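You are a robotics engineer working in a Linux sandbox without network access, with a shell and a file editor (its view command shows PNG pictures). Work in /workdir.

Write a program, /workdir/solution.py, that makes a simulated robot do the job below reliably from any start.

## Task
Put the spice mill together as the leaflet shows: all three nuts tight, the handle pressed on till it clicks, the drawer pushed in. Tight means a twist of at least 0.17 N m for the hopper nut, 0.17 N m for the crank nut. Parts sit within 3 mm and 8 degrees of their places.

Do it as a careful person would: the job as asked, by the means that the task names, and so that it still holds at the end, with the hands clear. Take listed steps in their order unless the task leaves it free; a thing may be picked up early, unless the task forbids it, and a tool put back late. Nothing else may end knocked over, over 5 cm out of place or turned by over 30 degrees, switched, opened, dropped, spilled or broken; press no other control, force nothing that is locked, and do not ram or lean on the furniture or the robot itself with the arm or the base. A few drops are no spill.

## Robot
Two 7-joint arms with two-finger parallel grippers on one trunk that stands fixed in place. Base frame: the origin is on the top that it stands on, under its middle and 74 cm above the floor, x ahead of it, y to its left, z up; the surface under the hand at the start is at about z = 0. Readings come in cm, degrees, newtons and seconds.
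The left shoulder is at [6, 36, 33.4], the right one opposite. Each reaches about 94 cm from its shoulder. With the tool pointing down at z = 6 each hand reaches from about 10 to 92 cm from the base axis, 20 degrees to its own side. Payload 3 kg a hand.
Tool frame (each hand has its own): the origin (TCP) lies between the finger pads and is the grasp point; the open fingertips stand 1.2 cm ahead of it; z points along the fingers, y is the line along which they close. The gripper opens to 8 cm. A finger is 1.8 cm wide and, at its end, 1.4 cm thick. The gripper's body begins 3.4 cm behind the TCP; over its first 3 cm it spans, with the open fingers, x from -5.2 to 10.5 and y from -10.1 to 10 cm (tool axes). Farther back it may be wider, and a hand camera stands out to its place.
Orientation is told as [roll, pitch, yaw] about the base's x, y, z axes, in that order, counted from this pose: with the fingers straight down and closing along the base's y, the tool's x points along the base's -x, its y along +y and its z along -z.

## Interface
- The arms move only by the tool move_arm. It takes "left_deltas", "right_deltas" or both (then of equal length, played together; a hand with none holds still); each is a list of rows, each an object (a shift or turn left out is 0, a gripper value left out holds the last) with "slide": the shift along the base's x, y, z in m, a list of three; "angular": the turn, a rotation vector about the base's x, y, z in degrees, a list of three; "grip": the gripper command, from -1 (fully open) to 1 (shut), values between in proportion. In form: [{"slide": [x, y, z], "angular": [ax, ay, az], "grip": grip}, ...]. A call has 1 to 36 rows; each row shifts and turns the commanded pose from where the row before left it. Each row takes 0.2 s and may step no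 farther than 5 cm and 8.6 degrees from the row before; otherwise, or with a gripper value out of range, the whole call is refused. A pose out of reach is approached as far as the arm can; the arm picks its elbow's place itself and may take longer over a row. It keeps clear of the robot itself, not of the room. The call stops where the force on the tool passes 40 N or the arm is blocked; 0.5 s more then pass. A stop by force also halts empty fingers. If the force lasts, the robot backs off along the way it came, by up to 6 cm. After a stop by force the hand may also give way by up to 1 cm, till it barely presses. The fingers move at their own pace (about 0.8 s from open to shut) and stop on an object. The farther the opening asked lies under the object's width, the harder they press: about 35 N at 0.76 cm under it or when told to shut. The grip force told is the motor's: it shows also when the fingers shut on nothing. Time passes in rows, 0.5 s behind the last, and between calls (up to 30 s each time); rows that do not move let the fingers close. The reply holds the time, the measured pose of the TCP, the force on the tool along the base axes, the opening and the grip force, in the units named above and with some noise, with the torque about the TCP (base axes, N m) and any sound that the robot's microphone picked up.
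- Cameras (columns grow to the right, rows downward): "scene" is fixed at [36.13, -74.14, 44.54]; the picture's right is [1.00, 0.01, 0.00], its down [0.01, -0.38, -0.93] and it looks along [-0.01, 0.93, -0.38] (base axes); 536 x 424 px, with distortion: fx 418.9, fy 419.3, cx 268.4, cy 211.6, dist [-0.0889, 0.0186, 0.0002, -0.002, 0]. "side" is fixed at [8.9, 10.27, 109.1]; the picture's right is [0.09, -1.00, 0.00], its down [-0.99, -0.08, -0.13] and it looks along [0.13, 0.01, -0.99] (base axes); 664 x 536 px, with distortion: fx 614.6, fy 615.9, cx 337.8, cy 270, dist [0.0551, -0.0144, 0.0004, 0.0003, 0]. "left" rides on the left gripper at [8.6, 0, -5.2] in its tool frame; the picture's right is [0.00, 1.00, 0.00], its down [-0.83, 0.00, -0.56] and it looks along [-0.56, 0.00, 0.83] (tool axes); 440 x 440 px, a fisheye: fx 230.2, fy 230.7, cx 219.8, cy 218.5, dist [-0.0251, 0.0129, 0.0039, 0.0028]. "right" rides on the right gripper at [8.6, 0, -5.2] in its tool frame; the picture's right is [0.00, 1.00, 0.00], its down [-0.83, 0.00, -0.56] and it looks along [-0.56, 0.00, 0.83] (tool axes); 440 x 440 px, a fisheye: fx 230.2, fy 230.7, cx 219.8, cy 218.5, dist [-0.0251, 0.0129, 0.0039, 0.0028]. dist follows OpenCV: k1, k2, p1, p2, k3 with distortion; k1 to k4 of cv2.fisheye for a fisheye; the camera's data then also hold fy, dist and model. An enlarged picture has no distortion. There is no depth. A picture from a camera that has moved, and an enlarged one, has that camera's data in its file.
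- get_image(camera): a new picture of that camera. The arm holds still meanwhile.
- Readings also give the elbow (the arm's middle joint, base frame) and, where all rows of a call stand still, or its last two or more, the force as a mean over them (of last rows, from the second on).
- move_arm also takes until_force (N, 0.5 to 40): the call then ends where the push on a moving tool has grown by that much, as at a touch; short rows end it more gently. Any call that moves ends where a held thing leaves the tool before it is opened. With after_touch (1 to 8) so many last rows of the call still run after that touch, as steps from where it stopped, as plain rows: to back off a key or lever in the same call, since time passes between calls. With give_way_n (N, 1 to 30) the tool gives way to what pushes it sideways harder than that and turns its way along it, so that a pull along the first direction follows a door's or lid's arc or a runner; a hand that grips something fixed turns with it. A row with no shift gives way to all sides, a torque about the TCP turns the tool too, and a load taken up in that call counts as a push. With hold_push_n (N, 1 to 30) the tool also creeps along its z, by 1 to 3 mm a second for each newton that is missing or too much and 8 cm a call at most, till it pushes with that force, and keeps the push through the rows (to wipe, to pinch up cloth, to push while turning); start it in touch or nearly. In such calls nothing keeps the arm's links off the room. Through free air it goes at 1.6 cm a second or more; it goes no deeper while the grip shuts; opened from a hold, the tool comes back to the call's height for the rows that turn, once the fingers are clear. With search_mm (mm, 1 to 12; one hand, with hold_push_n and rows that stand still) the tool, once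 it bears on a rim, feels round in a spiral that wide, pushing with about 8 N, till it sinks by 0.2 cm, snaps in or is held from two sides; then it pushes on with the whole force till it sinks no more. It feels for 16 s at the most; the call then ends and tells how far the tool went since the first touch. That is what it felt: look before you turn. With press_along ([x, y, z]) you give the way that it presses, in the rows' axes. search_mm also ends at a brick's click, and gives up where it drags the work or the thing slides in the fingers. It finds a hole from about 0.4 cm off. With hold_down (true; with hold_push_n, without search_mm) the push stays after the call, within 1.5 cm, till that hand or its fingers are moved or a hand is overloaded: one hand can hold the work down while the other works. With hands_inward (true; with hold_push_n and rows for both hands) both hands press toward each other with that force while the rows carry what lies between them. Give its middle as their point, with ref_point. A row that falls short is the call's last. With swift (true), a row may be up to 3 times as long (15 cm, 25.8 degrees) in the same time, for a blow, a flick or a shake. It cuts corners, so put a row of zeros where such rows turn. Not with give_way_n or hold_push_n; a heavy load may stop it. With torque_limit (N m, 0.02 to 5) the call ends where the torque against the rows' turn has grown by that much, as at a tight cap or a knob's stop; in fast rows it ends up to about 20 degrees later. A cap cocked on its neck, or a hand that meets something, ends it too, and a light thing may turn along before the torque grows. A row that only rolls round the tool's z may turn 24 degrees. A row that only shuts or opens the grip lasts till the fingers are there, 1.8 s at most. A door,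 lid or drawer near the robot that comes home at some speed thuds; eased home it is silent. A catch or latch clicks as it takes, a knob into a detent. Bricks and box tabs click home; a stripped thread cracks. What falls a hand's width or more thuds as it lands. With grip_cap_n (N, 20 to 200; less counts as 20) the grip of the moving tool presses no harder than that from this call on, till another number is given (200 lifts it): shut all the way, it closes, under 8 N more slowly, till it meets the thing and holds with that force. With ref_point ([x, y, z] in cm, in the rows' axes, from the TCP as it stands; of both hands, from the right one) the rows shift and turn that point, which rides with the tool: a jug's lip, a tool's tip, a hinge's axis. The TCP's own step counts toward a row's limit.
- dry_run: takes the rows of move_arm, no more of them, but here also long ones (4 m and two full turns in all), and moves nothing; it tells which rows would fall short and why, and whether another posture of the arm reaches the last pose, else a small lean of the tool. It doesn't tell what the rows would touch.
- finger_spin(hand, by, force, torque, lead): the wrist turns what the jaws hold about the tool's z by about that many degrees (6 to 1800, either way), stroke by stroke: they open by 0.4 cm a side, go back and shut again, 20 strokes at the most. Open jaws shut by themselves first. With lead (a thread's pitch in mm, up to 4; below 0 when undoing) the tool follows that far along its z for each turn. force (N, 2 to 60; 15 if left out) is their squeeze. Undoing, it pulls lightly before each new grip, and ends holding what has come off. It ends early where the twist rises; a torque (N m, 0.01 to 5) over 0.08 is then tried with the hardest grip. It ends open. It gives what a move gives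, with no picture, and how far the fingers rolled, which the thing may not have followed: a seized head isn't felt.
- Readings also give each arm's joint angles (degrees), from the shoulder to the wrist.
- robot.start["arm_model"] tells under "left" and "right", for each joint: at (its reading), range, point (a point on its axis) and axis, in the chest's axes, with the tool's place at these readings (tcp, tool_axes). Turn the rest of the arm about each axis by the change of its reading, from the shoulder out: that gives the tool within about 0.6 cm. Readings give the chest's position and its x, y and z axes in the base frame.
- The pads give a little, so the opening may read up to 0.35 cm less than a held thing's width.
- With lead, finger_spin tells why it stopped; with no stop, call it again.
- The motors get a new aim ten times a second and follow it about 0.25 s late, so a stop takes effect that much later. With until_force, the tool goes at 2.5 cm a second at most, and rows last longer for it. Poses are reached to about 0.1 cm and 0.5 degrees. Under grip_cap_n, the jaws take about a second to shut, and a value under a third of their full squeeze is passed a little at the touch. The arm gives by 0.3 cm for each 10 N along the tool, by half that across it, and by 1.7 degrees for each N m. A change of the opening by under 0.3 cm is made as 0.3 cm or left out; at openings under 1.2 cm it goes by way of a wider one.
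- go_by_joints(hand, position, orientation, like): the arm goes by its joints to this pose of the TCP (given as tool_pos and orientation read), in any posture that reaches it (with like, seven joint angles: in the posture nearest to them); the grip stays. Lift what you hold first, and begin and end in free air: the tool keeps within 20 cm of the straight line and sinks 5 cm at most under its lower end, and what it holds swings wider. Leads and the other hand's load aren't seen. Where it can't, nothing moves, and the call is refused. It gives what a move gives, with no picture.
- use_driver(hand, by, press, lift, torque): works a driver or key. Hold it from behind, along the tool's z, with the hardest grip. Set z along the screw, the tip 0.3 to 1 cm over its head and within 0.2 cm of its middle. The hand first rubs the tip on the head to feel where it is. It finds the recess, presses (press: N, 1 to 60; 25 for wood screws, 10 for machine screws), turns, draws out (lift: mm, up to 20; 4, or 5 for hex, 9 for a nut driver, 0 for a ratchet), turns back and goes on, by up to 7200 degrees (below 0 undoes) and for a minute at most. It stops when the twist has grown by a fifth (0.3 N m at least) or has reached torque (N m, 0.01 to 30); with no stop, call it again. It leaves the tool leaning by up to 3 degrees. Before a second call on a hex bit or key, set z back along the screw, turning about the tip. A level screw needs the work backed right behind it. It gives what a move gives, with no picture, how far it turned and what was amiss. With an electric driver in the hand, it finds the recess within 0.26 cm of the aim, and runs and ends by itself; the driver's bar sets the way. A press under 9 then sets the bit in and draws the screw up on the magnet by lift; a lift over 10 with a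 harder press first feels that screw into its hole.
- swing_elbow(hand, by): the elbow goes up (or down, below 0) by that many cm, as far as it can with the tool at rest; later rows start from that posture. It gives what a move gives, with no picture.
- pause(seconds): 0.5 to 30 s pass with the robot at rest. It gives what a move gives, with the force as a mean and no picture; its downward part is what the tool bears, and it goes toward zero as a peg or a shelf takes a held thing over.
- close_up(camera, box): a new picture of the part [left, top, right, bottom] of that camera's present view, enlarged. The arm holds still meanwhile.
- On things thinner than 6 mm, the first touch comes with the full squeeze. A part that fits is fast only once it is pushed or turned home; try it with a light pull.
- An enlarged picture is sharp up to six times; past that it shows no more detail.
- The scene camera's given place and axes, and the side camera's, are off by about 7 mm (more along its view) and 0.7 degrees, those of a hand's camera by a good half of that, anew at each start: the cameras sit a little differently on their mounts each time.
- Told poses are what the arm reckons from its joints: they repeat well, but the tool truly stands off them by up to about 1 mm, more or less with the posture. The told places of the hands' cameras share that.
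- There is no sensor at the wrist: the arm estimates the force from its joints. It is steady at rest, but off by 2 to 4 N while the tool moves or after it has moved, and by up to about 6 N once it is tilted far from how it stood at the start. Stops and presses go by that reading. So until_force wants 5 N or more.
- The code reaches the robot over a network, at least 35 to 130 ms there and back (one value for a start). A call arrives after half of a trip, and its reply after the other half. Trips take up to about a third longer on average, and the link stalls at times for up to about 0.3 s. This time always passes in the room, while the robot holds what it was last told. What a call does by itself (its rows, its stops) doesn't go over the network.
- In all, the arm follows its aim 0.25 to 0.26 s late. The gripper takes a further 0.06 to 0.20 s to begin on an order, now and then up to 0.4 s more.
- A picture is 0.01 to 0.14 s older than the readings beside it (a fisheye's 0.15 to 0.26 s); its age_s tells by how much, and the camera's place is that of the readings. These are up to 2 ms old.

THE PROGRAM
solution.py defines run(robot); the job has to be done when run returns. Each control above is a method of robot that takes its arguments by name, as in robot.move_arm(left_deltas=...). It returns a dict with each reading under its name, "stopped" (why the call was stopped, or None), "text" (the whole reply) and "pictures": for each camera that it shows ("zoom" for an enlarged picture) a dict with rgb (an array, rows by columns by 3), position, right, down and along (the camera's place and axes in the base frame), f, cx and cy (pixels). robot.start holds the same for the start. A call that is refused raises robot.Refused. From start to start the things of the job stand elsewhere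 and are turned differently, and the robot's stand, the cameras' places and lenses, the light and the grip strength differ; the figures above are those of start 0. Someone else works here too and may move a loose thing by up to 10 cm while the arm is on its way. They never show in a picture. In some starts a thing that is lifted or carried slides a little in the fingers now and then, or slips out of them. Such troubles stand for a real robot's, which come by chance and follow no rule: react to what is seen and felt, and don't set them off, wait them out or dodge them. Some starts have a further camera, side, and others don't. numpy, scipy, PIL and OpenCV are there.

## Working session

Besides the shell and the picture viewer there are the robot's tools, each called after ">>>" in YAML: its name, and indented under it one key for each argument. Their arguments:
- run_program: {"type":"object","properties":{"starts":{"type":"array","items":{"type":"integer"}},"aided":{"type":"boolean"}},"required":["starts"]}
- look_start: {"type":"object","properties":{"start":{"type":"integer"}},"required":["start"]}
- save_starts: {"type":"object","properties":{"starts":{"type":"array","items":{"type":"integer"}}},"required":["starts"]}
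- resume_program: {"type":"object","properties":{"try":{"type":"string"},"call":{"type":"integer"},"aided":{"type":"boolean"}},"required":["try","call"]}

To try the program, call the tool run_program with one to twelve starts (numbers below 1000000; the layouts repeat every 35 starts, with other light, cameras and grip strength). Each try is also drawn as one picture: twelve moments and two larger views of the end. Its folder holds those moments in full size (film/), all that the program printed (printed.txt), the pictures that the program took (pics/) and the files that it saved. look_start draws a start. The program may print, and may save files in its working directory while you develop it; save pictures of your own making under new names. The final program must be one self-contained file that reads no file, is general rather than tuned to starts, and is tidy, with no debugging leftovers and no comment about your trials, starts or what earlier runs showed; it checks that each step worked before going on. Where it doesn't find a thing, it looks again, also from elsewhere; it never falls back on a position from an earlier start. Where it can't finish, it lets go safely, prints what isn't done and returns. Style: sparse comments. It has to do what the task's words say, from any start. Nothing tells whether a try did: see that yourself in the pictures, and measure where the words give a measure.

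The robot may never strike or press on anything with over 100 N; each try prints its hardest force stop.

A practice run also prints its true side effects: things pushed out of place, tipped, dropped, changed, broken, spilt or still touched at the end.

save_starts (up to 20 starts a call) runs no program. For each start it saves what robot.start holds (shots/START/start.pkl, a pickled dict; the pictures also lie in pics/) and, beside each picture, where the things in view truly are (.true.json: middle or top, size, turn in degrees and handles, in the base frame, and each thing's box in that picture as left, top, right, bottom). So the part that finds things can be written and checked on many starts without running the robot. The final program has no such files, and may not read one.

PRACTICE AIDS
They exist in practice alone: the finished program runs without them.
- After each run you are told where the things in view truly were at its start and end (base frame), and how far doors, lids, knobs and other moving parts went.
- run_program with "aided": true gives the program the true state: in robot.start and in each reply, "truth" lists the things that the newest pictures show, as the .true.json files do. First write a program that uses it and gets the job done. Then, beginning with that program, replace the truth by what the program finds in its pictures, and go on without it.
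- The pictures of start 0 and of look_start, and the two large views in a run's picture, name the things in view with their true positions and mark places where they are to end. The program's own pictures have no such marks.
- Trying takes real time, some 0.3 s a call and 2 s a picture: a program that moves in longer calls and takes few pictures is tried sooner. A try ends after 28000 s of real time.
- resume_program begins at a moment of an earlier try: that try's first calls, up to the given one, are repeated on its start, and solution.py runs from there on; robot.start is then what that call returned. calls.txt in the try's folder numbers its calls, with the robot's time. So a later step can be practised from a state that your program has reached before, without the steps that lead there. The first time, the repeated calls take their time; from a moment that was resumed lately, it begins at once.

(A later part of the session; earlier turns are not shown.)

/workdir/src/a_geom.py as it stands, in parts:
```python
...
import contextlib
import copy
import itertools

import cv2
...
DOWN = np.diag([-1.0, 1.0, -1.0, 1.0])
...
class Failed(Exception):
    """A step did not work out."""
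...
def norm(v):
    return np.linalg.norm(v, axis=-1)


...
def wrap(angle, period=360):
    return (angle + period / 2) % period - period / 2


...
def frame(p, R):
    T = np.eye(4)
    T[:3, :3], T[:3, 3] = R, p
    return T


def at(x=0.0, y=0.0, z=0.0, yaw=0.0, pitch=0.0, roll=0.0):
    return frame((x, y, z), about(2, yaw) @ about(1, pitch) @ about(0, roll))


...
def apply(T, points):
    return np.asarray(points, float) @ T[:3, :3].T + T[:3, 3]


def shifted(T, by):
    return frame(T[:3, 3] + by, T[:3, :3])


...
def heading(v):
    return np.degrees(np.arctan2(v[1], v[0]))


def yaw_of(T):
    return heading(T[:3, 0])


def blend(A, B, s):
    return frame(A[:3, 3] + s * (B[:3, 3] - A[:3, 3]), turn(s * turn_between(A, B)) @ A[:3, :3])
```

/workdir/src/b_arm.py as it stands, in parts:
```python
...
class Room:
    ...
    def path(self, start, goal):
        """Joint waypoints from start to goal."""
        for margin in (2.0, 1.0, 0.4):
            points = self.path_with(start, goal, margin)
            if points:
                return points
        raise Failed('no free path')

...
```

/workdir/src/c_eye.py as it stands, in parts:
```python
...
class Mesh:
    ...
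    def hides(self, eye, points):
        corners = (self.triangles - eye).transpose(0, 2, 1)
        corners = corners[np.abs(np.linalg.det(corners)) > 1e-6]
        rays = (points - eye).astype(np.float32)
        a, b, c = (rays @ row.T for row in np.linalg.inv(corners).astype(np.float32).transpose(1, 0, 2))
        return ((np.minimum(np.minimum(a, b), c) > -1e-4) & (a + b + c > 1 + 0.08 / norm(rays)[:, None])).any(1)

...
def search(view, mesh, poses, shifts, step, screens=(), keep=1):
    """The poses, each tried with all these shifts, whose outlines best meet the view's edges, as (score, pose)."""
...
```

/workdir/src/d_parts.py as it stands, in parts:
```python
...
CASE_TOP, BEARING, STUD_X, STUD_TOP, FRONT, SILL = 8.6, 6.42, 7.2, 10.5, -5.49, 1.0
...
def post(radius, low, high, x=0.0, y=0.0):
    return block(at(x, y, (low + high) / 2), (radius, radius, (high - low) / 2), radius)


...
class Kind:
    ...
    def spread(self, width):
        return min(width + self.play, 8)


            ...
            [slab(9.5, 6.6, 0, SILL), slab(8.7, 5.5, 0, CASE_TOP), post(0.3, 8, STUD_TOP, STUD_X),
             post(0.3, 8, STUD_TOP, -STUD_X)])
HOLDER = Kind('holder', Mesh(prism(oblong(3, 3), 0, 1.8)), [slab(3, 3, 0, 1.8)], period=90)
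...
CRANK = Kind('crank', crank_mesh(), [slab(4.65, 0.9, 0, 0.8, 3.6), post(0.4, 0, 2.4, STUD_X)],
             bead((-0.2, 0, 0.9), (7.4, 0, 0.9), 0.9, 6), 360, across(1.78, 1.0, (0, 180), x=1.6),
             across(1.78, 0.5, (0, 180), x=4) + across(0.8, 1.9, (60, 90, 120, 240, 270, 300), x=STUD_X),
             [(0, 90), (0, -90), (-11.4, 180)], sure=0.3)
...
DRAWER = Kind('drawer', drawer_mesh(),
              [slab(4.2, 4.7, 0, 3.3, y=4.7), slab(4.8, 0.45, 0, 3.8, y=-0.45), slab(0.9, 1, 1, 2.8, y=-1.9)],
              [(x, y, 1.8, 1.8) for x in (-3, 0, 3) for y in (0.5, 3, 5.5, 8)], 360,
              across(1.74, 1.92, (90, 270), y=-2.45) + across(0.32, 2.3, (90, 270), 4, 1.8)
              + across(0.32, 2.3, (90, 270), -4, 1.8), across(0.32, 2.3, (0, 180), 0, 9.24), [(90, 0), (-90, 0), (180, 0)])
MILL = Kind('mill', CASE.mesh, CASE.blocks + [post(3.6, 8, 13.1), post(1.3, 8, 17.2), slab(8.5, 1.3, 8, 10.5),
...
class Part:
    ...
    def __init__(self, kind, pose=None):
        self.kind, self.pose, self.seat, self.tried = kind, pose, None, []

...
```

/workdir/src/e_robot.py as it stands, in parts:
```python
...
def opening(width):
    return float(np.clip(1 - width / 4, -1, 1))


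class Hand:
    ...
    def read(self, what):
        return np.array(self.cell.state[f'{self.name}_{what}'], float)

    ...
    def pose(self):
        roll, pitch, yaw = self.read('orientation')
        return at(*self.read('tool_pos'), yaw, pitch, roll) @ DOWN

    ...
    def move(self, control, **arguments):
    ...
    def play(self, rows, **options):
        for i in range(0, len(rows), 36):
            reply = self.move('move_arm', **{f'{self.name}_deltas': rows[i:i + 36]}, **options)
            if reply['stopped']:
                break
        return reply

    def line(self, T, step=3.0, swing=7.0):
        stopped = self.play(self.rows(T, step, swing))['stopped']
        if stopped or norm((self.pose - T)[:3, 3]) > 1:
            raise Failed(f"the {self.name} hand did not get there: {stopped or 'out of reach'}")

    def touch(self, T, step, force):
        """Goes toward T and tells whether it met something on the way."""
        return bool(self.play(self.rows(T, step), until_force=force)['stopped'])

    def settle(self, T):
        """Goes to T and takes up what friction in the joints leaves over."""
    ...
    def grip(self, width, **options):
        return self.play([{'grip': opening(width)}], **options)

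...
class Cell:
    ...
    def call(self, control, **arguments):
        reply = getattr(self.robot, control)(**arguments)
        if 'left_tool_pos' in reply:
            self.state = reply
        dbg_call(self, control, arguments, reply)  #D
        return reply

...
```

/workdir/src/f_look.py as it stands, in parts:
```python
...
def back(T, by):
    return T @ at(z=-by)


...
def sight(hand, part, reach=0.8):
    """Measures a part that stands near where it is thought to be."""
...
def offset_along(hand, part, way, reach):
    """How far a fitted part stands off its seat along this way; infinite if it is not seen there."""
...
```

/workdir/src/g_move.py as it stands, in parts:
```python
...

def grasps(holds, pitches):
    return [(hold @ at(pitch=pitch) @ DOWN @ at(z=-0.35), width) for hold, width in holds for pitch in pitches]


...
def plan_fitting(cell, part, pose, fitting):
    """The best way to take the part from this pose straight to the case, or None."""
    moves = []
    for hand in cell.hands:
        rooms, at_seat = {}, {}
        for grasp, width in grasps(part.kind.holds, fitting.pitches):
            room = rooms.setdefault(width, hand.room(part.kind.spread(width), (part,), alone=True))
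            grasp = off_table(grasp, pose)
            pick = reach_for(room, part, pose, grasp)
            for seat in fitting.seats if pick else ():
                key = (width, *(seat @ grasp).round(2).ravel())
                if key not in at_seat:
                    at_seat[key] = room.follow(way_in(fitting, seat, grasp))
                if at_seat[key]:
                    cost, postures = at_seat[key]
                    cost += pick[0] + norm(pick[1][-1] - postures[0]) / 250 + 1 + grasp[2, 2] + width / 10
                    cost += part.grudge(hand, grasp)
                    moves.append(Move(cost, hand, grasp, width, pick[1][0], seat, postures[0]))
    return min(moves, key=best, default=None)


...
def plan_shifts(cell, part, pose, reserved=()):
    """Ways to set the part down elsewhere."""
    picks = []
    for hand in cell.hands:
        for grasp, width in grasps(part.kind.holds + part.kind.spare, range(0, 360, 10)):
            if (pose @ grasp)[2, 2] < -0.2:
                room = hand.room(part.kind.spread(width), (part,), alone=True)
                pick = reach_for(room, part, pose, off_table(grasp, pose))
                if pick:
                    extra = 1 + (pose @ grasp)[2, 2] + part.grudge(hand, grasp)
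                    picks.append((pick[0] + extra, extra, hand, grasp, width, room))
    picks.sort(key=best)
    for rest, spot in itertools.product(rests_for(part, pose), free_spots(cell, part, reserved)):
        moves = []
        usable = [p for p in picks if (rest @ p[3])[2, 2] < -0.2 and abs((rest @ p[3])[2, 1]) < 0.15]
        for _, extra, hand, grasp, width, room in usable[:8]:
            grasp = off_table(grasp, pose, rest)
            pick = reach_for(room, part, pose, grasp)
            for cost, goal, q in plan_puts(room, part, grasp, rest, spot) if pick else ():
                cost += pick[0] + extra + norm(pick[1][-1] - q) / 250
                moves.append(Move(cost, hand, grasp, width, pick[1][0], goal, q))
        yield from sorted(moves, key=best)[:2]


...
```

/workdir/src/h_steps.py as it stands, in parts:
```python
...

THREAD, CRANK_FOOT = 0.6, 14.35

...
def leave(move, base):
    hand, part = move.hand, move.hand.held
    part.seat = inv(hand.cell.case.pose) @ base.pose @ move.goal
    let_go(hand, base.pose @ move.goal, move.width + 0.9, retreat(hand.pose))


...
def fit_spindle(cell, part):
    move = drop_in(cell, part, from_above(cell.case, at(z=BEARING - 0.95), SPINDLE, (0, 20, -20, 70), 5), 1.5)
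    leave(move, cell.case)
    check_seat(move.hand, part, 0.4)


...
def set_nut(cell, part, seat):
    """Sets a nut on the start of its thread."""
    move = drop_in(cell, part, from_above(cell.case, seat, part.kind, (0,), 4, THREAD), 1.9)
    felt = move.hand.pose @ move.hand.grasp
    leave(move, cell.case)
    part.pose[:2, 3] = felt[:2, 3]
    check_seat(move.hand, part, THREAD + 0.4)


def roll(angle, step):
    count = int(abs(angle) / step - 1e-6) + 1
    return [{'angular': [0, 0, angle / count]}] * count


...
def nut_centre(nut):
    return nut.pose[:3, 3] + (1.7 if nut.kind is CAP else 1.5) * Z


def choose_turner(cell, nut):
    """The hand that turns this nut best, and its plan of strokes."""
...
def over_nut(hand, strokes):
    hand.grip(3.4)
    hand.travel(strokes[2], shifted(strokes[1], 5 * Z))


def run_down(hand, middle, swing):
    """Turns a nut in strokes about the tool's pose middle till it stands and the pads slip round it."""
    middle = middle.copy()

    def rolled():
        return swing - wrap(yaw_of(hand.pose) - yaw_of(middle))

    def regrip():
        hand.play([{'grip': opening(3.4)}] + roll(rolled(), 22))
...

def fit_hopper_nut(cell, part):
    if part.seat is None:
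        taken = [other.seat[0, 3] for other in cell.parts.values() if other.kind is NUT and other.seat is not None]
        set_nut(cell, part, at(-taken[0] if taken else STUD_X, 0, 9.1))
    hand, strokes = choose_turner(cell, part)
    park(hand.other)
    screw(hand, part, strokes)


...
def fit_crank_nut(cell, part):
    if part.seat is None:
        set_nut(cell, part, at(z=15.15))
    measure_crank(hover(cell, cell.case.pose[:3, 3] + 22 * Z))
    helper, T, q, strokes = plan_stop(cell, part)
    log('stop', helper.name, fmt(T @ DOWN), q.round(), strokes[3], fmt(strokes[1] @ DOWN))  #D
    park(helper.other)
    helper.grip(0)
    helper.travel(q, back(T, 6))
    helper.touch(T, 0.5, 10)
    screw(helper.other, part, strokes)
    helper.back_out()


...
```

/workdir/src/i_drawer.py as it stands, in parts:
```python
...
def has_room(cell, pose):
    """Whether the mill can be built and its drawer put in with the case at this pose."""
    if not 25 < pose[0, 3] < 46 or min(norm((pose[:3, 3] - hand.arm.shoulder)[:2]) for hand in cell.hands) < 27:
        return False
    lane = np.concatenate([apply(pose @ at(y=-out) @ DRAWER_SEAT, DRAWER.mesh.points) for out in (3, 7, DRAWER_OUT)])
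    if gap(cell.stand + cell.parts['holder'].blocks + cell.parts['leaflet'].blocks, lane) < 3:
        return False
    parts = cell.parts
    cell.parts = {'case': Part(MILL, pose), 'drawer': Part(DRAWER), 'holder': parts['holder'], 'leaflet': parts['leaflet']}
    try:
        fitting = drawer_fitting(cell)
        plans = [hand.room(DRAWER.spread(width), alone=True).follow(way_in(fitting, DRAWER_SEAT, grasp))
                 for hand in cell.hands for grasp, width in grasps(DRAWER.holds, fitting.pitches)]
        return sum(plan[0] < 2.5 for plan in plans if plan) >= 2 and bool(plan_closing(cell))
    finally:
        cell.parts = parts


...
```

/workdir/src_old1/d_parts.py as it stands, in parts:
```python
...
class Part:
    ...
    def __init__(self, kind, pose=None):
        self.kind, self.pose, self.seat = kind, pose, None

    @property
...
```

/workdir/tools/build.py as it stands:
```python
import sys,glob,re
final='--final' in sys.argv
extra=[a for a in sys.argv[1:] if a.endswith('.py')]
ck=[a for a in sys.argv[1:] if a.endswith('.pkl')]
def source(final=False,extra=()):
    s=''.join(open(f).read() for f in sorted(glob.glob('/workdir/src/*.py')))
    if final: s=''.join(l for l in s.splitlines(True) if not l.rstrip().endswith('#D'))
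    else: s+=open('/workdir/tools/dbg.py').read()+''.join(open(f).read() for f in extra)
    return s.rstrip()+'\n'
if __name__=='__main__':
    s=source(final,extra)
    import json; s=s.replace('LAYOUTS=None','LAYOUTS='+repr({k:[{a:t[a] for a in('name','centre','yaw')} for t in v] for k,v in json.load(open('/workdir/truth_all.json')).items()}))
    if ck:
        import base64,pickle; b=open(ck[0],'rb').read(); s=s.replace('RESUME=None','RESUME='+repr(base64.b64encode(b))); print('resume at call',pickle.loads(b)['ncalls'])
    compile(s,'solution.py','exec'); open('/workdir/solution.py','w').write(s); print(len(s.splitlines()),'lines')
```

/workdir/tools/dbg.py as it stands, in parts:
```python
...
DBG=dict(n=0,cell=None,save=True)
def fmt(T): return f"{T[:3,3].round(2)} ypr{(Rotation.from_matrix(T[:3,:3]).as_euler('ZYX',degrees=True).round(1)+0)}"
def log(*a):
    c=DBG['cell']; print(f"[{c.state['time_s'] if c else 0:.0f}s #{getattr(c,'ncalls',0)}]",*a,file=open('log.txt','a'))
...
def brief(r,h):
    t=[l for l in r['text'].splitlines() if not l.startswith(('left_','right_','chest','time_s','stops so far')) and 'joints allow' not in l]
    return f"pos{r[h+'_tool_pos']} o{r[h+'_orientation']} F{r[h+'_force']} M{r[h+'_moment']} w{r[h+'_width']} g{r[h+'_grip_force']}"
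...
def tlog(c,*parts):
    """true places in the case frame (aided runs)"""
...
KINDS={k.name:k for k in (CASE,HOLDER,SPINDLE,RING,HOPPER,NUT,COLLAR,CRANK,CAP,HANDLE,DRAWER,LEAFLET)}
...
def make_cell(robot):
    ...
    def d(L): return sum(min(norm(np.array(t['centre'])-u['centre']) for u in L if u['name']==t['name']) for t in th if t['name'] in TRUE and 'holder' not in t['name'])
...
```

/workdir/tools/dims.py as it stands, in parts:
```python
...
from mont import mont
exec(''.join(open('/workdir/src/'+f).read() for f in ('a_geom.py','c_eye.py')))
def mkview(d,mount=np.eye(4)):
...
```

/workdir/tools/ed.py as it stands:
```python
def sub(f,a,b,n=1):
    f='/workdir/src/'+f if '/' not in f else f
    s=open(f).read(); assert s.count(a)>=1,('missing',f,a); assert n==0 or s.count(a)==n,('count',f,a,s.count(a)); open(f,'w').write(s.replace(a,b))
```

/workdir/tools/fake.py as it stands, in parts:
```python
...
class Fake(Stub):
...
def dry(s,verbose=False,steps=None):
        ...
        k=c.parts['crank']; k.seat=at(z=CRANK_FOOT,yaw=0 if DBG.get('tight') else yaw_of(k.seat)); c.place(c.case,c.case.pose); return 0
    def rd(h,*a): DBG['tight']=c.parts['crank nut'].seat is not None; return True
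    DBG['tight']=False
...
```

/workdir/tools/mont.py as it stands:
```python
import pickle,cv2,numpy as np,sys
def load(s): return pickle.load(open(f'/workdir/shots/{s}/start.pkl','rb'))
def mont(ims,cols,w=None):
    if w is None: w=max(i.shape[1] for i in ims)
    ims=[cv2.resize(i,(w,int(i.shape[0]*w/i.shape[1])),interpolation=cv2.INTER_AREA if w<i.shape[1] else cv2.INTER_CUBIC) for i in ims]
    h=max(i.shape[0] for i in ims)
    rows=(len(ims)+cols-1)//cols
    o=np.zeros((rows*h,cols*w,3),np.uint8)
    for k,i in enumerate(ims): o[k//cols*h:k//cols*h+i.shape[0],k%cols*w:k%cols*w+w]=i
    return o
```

```bash
cd /workdir; cat runs/033_start21/log.txt | sed 's/  */ /g' | cut -c1-260; grep -h twists runs/0[12]*/log.txt | head -8 | cut -c1-200
```

```text
[386s #324] M [-0.06 0.15 0.12 0.07 0.17 0.04 0. 0.15 0.2 0. 0.16 0.07 0.14 0. 0.02 0.06 -0.05 0.26 0.11 0.27 -0.01 0.12]
[386s #324] w [3.35 3.35 3.35 3.35 3.35 3.35 3.35 3.35 3.35 3.35 3.35 3.35 3.35 3.35 3.35 3.35 3.35 3.35 3.35 3.35 3.35 3.35]
[386s #324] g [0. 0. 0. 0. 0. 0. 0. 0. 0. 0. 0. 0. 0. 0. 0. 0. 0. 0. 0. 0. 0. 0.]
[386s #324] lag [ 0.1 0.3 0.3 0.2 0. -0.1 0.1 0. 0.1 0. 0.2 -0.1 0.1 -0.1 0.2 0. -0.1 0. 0. 0.1 -0.1 -0.1]
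[386s #325] TRUE hopper nut rel [ 7.2 -0.05 9.7 ] yaw 120 tilt 0 [9.1, 10.4]
[400s #338] still [0.12, 0.12, 0.12, 0.12, 0.12, 0.11, 0.12, 0.11] [0.11, 0.12, 0.12, 0.12, 0.12]
[443s #363] M [0.29 0.23 0.24 0.16 0.27 0.13 0.14 0.08 0.32 0.13 0.29 0.28 0.3 0.39 0.13 0.15 0.16 0.07 0.2 0.18 0.29 0.12]
[443s #363] w [2.38 2.42 2.42 2.42 2.42 2.42 2.42 2.38 2.38 2.38 2.38 2.42 2.42 2.42 2.42 2.42 2.42 2.38 2.38 2.38 2.38 2.42]
[443s #363] g [26. 26. 26. 26. 26. 26. 26. 26. 26. 26. 26. 26. 27. 26. 26. 26. 26. 26. 26. 26. 26. 26.]
[443s #363] lag [0.3 0.5 0.3 0.3 0.2 0.3 0.2 0.1 0.2 0.4 0.5 0.5 0.2 0.4 0.5 0.3 0.4 0. 0.2 0.3 0.5 0.3]
[443s #364] TRUE hopper nut rel [ 7.2 -0.05 9.7 ] yaw 118 tilt 0 [9.1, 10.4]
[457s #377] still [0.17, 0.17, 0.18, 0.16, 0.1, 0.1, 0.06, 0.05] [0.18, 0.06, 0.1, 0.2, 0.04]
[500s #402] M [ 0.18 0.43 0.18 0.23 0.14 0.21 0.02 0.2 0.24 0.17 0.21 0.24 0.37 0.28 0.22 0.22 -0.01 0.1 0.26 0.35 0.21 0.07]
[500s #402] w [2.38 2.38 2.42 2.42 2.42 2.42 2.42 2.42 2.38 2.38 2.38 2.38 2.42 2.42 2.42 2.42 2.42 2.42 2.38 2.38 2.38 2.38]
[500s #402] g [26. 26. 26. 26. 26. 27. 26. 27. 26. 26. 26. 26. 27. 26. 26. 26. 26. 26. 26. 27. 26. 26.]
[500s #402] lag [ 0.3 0.5 0.1 0.1 0.3 -0.1 0. 0. -0.2 0.1 0.1 0.5 0.2 0.2 0. -0.1 -0.1 -0.1 -0.2 -0.1 0.3 0.3]
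[500s #403] TRUE hopper nut rel [ 7.2 -0.05 9.7 ] yaw 117 tilt 0 [9.1, 10.4]
[514s #416] still [0.09, 0.04, 0.06, 0.09, 0.02, 0.01, -0.05, -0.01] [0.01, 0.08, -0.03, 0.02, 0.07]
[626s #425] twists 0.1 [0.27 0.35 0.22 0.24 0.03 0.18 0.41 0.3  0.32 0.33 0.27 0.35]
```

```bash
cd /workdir; cat > tools/x_3.py <<'E'
def ny(c):
    c.call('get_image',camera='scene'); th=DBG['truth']
    return [t['yaw'] for t in th if t['name']=='hopper nut' and t['centre'][2]>8][0]-[t['yaw'] for t in th if t['name']=='spice mill case'][0]
def run(robot):
    c=make_cell(robot); nut=c.parts['hopper nut']; DBG['watch']=False
    hand,strokes=choose_turner(c,nut); over_nut(hand,strokes); mid,sw=strokes[1],strokes[3]; M=hand.name+'_moment'
    hand.line(mid,1.); hand.line(mid@at(yaw=sw),1,8); log('start',ny(c))
    hand.play([{'grip':1}]+roll(60,15)); log('undone',ny(c))
    out=[]; y0=yaw_of(hand.pose)
    for i in range(40):
        r=hand.play(roll(-2,2.1)); out.append((r[M][2],hand.width,wrap(yaw_of(hand.pose)-y0+2*i+2),ny(c) if i>12 and i%2 else 0))
    out=np.array(out); log('M',out[:,0].round(2)); log('w',out[:,1]); log('lag',out[:,2].round(1)); log('yaw',out[:,3])
    for step in (5,15,15,15,22,22,22,22):
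        hand.grip(3.4); hand.line(mid@at(yaw=-sw),1,8); r=hand.play([{'grip':1}]+roll(-2*sw,step)); log('stroke',step,r[M],ny(c))
    hand.grip(3.4); hand.line(mid,1,8)
    for t in (.17,.3,.5):
        r=c.call('finger_spin',hand=hand.name,by=90,force=60,torque=t,lead=1); log('spin',t,ny(c))
    hand.grip(3.4); hand.line(back(hand.pose,5))
E
python3 tools/build.py tools/x_3.py runs/032_start21/ck_5.pkl
```

```text
resume at call 296
1993 lines
```

>>> resume_program:
  try: "032_start21"
  call: 296
  aided: true

```text
start 21: the program crashed; ended at 407 s after 71 calls; force stops 0; side effects: sm hopper is still touched; picture: runs/034_start21/film.png
truly, at the start (base frame, cm): spice mill case middle [34.8, -8.1, 5.3], turned 1.0 degrees; burr spindle middle [26.8, 10.2, 6.2], turned -82.0 degrees; burr ring middle [39.8, 14.5, 1.2], turned 36.0 degrees; mill hopper middle [21.9, 25.0, 2.3], turned 121.0 degrees; spindle collar middle [16.4, 5.2, 0.6], turned -153.0 degrees; mill crank middle [20.8, -41.7, 1.2], turned -5.0 degrees; mill drawer middle [36.7, -33.2, 1.9], turned 84.0 degrees; hopper nut middle [25.4, -21.9, 0.7], turned 91.0 degrees; hopper nut middle [40.5, -22.0, 0.7], turned -157.0 degrees; crank nut middle [9.7, -15.4, 1.0], turned -80.0 degrees; crank handle middle [16.0, -9.2, 1.3], turned -88.0 degrees; mill leaflet middle [58.4, -21.1, 13.3], turned -91.0 degrees
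truly, at the end (base frame, cm): spice mill case middle [36.4, -7.2, 5.3], turned 29.0 degrees; burr spindle middle [36.5, -7.2, 10.8], turned -77.0 degrees; burr ring middle [36.4, -7.2, 8.2], turned 30.0 degrees; mill hopper middle [36.4, -7.3, 10.9], turned 30.0 degrees; spindle collar middle [16.4, 5.2, 0.6], turned -153.0 degrees; mill crank middle [20.8, -41.7, 1.2], turned -5.0 degrees; mill drawer middle [36.7, -33.2, 1.9], turned 84.0 degrees; hopper nut middle [42.7, -3.7, 9.8], turned 149.0 degrees; hopper nut middle [40.5, -22.0, 0.7], turned -157.0 degrees; crank nut middle [9.7, -15.4, 1.0], turned -80.0 degrees; crank handle middle [16.0, -9.2, 1.3], turned -88.0 degrees; mill leaflet middle [58.4, -21.1, 13.3], turned -91.0 degrees; spindle holder middle [26.8, 10.2, 0.9], turned -82.0 degrees
Traceback (most recent call last):
  File "solution.py", line 1989, in run
    hand.grip(3.4); hand.line(mid@at(yaw=-sw),1,8); r=hand.play([{'grip':1}]+roll(-2*sw,step)); log('stroke',step,r[M],ny(c))
                    ~~~~~~~~~^^^^^^^^^^^^^^^^^^^^^
  File "solution.py", line 862, in line
    raise Failed(f"the {self.name} hand did not get there: {stopped or 'out of reach'}")
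<run_path>.Failed: the left hand did not get there: out of reach
```

```bash
cd /workdir; cat runs/034_start21/log.txt | sed 's/  */ /g' | cut -c1-300
```

```text
[346s #301] start 120.0
[348s #303] undone 176.0
[379s #357] M [-0.04 -0.13 0.05 0.22 0.15 -0.01 0.29 -0.04 0.12 0.18 0.15 0.16 0.17 0.24 0.06 0.09 0.05 0.15 0.3 0.24 0.19 0.4 0.23 0.19 0.34 0.3 0.31 0.45 0.53 0.34 0.41 0.17 0.43
 0.19 0.35 0.22 0.1 0.36 0.4 0.14]
[379s #357] w [2.38 2.38 2.38 2.38 2.38 2.38 2.38 2.38 2.38 2.38 2.38 2.38 2.38 2.38 2.38 2.38 2.38 2.38 2.38 2.38 2.38 2.38 2.38 2.38 2.38 2.38 2.38 2.38 2.38 2.38 2.38 2.42 2.42 2.42 2.42 2.42 2.42 2.42 2.42
 2.42]
[379s #357] lag [ 0.1 0.3 0. 0.2 0.2 0.3 0.3 0.2 0.2 0.2 0.3 -0.1 -0. -0. 0.1 0.2 0.2 0.2 0.3 0.2 0.4 0.3 0.4 0.3 0.6 0.4 0.7 0.5 0.5 0.6 0.6 0.1 0.4 0.4 0.4 0.1 0.1 0. 0.
 0.4]
[379s #357] yaw [ 0. 0. 0. 0. 0. 0. 0. 0. 0. 0. 0. 0. 0. 149. 0. 145. 0. 142. 0. 138. 0. 134. 0. 131. 0. 128. 0. 125. 0. 122. 0. 122. 0. 122. 0. 121. 0. 121. 0.
 121.]
[388s #360] move_arm says ['stopped in row 17 (left hand): the held thing left the tool; the commanded pose is now the measured one']
[388s #361] stroke 5 [0.37, 0.34, 0.33] 120.0
[392s #363] MOVED spice mill case 2.5 [36.8, -9.5, 5.3] 13.0 0 [[41.0, -8.0, 11.0], [36.0, -48.0, 42.0]]
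[398s #365] stroke 15 [0.29, 0.4, 0.24] 117.0
```

```bash
cd /workdir; ls runs/034_start21/film runs/034_start21/pics | tail -22 | tr '\n' ' '; python3 - <<'E'
import cv2,glob,sys
sys.path.insert(0,'tools')
from mont import mont
fs=sorted(glob.glob('runs/034_start21/pics/*scene.png'))[-4:]
ims=[cv2.resize(cv2.imread(f)[60:260,180:380],(440,440),interpolation=cv2.INTER_CUBIC) for f in fs]
cv2.imwrite('v/m.png',mont(ims,4,440)); print(fs)
E
```

```text
373_scene.json 373_scene.png 376_scene.json 376_scene.png 379_scene.json 379_scene.png 382_scene.json 382_scene.png 385_scene.json 385_scene.png 388_scene.json 388_scene.png 391_scene.json 391_scene.png 394_scene.json 394_scene.png 397_scene.json 397_scene.png 401_scene.json 401_scene.png 405_scene.json 405_scene.png ['runs/034_start21/pics/394_scene.png', 'runs/034_start21/pics/397_scene.png', 'runs/034_start21/pics/401_scene.png', 'runs/034_start21/pics/405_scene.png']
```

View /workdir/v/m.png

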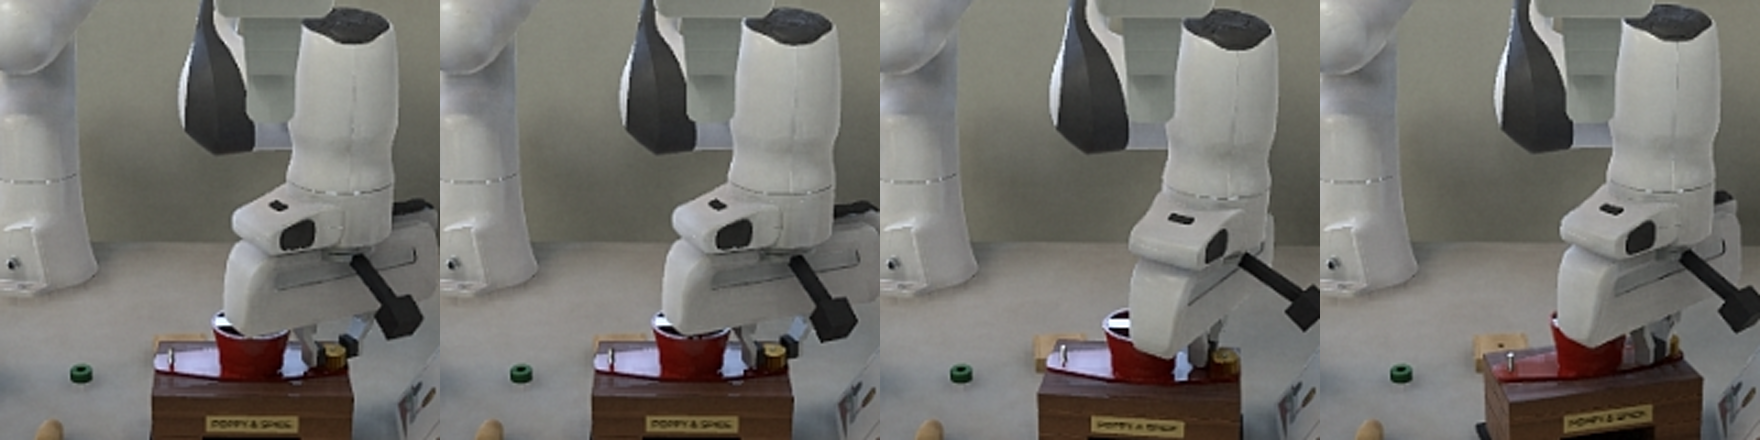

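```bash
cd /workdir; python3 - <<'E'
import re,glob
for f in ['runs/032_start21/log.txt']+sorted(glob.glob('runs/02[0-7]*/log.txt')):
    out=''
    for l in open(f):
        m=re.search(r'stroke (\d+) pos\[(.*?)\].*M\[(.*?)\] w([\d.]+) g([\d.]+)',l)
        if m: out+=f"{m[1]}:{m[4][2:]}/{float(m[3].split(',')[2]):.1f} "
        elif 'twists' in l: out+='TEST\n'
    if out: print(f); print(out[:2200])
E
```

```text
runs/032_start21/log.txt
90:38/0.1 181:38/0.1 271:38/0.1 362:38/0.0 452:38/0.3 542:38/0.1 633:38/0.0 723:38/0.0 813:38/0.0 903:38/0.1 994:38/0.0 1084:38/0.0 1174:38/-0.0 1265:38/0.1 1355:38/0.1 1445:38/0.1 1536:38/0.1 1626:38/0.1 1716:38/0.2 1806:38/-0.0 1897:38/0.1 1988:38/0.1 2078:38/0.2 2168:38/0.0 2226:38/0.1 TEST
90:38/-0.1 181:38/0.1 271:38/-0.1 361:38/0.0 451:38/-0.1 541:38/0.1 632:38/0.1 722:38/-0.1 812:38/0.0 902:38/-0.1 992:38/0.0 1082:38/0.0 1105:38/-0.0 TEST
1195:42/0.1 1285:42/-0.1 1376:42/0.1 1466:38/0.2 1556:38/-0.1 1647:38/0.1 1737:38/-0.1 1827:38/0.1 1918:38/-0.1 2008:38/-0.2 2098:38/0.1 2188:42/-0.0 2279:42/0.1 2369:42/0.2 2458:42/0.2 2548:42/0.1 TEST
90:42/0.1 180:42/-0.3 271:38/0.0 361:38/0.2 451:38/0.0 542:38/0.1 632:38/0.2 723:42/-0.1 813:42/0.1 904:42/0.1 994:42/-0.0 1084:42/0.1 1174:42/-0.0 1265:42/0.0 1355:42/-0.1 1444:42/0.1 1535:42/0.2 1625:42/0.1 1716:42/0.1 1806:38/-0.1 1896:38/0.1 1986:38/0.1 2077:38/0.0 2167:38/-0.1 2257:38/-0.1 2347:38/0.1 2437:38/0.1 2527:38/0.4 TEST

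runs/024_start18/log.txt
90:4/0.1 180:38/0.1 271:38/0.0 361:38/0.1 451:38/0.3 541:38/0.0 632:38/0.2 722:36/0.3 812:38/0.2 903:36/0.1 993:38/0.1 1083:38/0.0 1173:38/0.1 1263:38/0.1 1353:38/0.3 1443:38/0.2 1533:38/0.2 1624:38/0.2 1714:39/0.0 1804:39/0.2 1894:39/0.0 1985:39/0.3 2075:4/0.1 2165:4/0.2 2255:4/0.2 2345:36/0.2 2435:36/0.2 TEST
```

```bash
cd /workdir/tools; python3 - <<'E'
from ed import sub
sub('a_geom.py',"import copy\n","import copy\nimport functools\n")
sub('g_move.py','''def grasps(holds, pitches):
    return [(hold @ at(pitch=pitch) @ DOWN @ at(z=-0.35), width) for hold, width in holds for pitch in pitches]
''','''@functools.cache
def grasps(kind, pitches, spare=False):
    """The tool's poses on the part, with its width there, to which the open fingers come without meeting it."""
    found = []
    for (hold, width), pitch in itertools.product(kind.holds + kind.spare * spare, pitches):
        grasp = hold @ at(pitch=pitch) @ DOWN @ at(z=-0.35)
        front = [(x, side * (kind.spread(width) / 2 + y), z) for x in (-1, 0, 1) for side in (-1, 1)
                 for y, z in ((0.1, 1.25), (0.7, 1.25), (1.35, 1.25), (2.2, -0.7), (2.8, -1.8))]
        front += [(x, y, -3.2) for x in (-2, 0, 2) for y in range(-10, 11)]
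        if not kind.mesh.hides(apply(grasp, -80 * Z), apply(grasp, front)).any():
            found.append((grasp, width))
    return found
''')
sub('g_move.py',"grasps(part.kind.holds, fitting.pitches)","grasps(part.kind, fitting.pitches)")
sub('g_move.py',"grasps(part.kind.holds + part.kind.spare, range(0, 360, 10))","grasps(part.kind, range(0, 360, 10), True)")
sub('i_drawer.py',"grasps(DRAWER.holds, fitting.pitches)","grasps(DRAWER, fitting.pitches)")
sub('d_parts.py',"4, 1.8)","4, 2.3)",2)
sub('d_parts.py',"[(90, 0), (-90, 0), (180, 0)])","[(90, 0), (-90, 0), (180, 0)],\n              sure=0.33)")
sub('d_parts.py',"post(0.3, 8, STUD_TOP, -STUD_X)])","post(0.3, 8, STUD_TOP, -STUD_X)], sure=0.3)")
sub('d_parts.py',"self.seat, self.tried = kind, pose, None, []","self.seat = kind, pose, None\n        self.tried, self.to_turn = [], 0")
sub('h_steps.py','''    felt = move.hand.pose @ move.hand.grasp
    leave(move, cell.case)
    part.pose[:2, 3] = felt[:2, 3]
''','''    leave(move, cell.case)
    part.to_turn = 360 * THREAD / LEAD
''')
sub('h_steps.py',"THREAD, CRANK_FOOT = 0.6, 14.35","THREAD, LEAD, CRANK_FOOT = 0.6, 0.1, 14.35")
s=open('../src/h_steps.py').read()
a=s.index('def run_down('); b=s.index('def fit_hopper_nut(')
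s=s[:a]+'''def run_down(hand, nut, middle, swing):
    """Turns a nut in strokes about the tool's pose middle; tells whether it stands, with the pads slipping round it."""

    def rolled():
        return swing - wrap(yaw_of(hand.pose) - yaw_of(middle))

    def stroke(grip, angle, step, **options):
        if rolled() > 5:
            hand.play([{'grip': opening(3.4)}] + roll(rolled(), 22))
        rows = hand.rows(blend(hand.pose, middle @ at(yaw=-swing), 0.7))
        return hand.play(rows + [{'grip': grip}] + roll(-angle, step), **options)

    def twists(grip):
        stroke(grip, 5, 5)
        felt = [hand.read('moment')[2]]
        while rolled() < min(2 * swing, 60) - 3 and hand.width > 1.8:
            felt.append(hand.play(roll(-5, 5))[f'{hand.name}_moment'][2])
        log('twists', np.round(felt, 2), np.mean(felt).round(2), hand.width)  #D
        return np.mean(felt)

    for _ in range(8):
        while nut.to_turn > -20:
            stroke(1, min(2 * swing, nut.to_turn + 30), 15, torque_limit=0.7)
            nut.to_turn -= max(rolled(), 10)
            log('stroke', round(nut.to_turn), brief(hand.cell.state, hand.name))  #D
            if hand.width < 1.8:
                return False
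            middle = shifted(middle, 0.4 * (hand.pose - middle)[:3, 3] * (1, 1, 0))
        idle = twists(opening(3.4))
        if twists(1) - idle > 0.09 or hand.width < 1.8:
            return hand.width > 1.8
        nut.to_turn = 60
    return False


def screw(hand, nut, strokes):
    over_nut(hand, strokes)
    sight(hand, hand.cell.case)
    middle = frame(nut_centre(nut), strokes[1][:3, :3])
    hand.settle(shifted(middle, 2.5 * Z))
    if hand.touch(middle, 0.5, 10) and norm((hand.pose - middle)[:3, 3]) > 0.5:
        raise Failed(f'the fingers met something at the {nut.kind.name}')
    tight = run_down(hand, nut, middle, strokes[3])
    hand.grip(3.4)
    hand.line(back(hand.pose, 5))
    hand.way_out = []
    sight(hand, hand.cell.case)
    height = offset_along(hand, nut, Z, 1.2)
    tlog(hand.cell, nut)  #D
    if height == np.inf:
        nut.seat = None
    if not tight or height > 0.3:
        raise Failed(f'the {nut.kind.name} is not tight on its seat')


'''+s[b:]
open('../src/h_steps.py','w').write(s)
sub('h_steps.py','''    helper.touch(T, 0.5, 10)
''','''    helper.touch(T, 0.5, 10)
    part.to_turn += (yaw_of(cell.parts['crank'].pose) - heading((T - part.pose)[:3, 3]) - 12) % 360
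''')
sub('/workdir/tools/fake.py',"def rd(h,*a):","def rd(h,*a):")
E
cat > t_g.py <<'E'
from lib import *
for k in KINDS.values():
    if k.holds:
        for i,(hold,w) in enumerate(k.holds+k.spare):
            if i and w==(k.holds+k.spare)[i-1][1] and k is not DRAWER and k is not CRANK: continue
            k2=copy.copy(k); k2.holds=[(hold,w)]; k2.spare=[]
            print(k.name,w,fmt(hold)[:40],''.join('#' if grasps(k2,(p,)) else '.' for p in range(-180,180,10)))
E
OMP_NUM_THREADS=1 python3 t_g.py
```

```text
spindle 1.0 [0.   0.   7.65] ypr[0. 0. 0.] ....#############################...
burr ring 4.2 [0.   0.   1.75] ypr[30.  0.  0.] ####################################
burr ring 2.4 [0.  0.  1.2] ypr[ 0.  0. 90.] ####################################
hopper 1.8 [0.  0.  4.3] ypr[0. 0. 0.] .............###########............
hopper 7.0 [0.  0.  4.4] ypr[0. 0. 0.] ........#####################.......
hopper nut 2.4 [0. 0. 1.] ypr[0. 0. 0.] ####################################
collar 2.35 [0. 0. 1.] ypr[0. 0. 0.] ####################################
crank 1.78 [1.6 0.  1. ] ypr[0. 0. 0.] ########################........####
crank 1.78 [1.6 0.  1. ] ypr[180.   0.   0.] #####........#######################
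crank 1.78 [4.  0.  0.5] ypr[0. 0. 0.] ######..#.#..###########....##.#####
crank 1.78 [4.  0.  0.5] ypr[180.   0.   0.] ######.##....###########..#.#..#####
crank 0.8 [7.2 0.  1.9] ypr[60.  0.  0.] .........#......######.....##.......
crank 0.8 [7.2 0.  1.9] ypr[90.  0.  0.] .........#......#####......#........
crank 0.8 [7.2 0.  1.9] ypr[120.   0.   0.] ........##.....######......#........
crank 0.8 [7.2 0.  1.9] ypr[-120.    0.    0.] ........##.....######......#........
crank 0.8 [7.2 0.  1.9] ypr[-90.   0.   0.] .........#......#####......#........
crank 0.8 [7.2 0.  1.9] ypr[-60.   0.   0.] .........#......######.....##.......
crank nut 2.4 [0. 0. 1.] ypr[0. 0. 0.] ####################################
handle 2.6 [0.  0.  2.3] ypr[0. 0. 0.] ####################################
handle 3.5 [0.   0.   1.75] ypr[ 0.  0. 90.] ####################################
drawer 1.74 [ 0.   -2.45  1.92] ypr[90.  0.  0.] ####################...............#
drawer 1.74 [ 0.   -2.45  1.92] ypr[-90.   0.   0.] ##...............###################
drawer 0.32 [4.  2.3 2.3] ypr[90.  0.  0.] ...............########.............
drawer 0.32 [4.  2.3 2.3] ypr[-90.   0.   0.] ..............########..............
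drawer 0.32 [-4.   2.3  2.3] ypr[90.  0.  0.] ...............########.............
drawer 0.32 [-4.   2.3  2.3] ypr[-90.   0.   0.] ..............########..............
drawer 0.32 [0.   9.24 2.3 ] ypr[0. 0. 0.] ..............#########.............
drawer 0.32 [0.   9.24 2.3 ] ypr[180.   0.   0.] ..............#########.............
```

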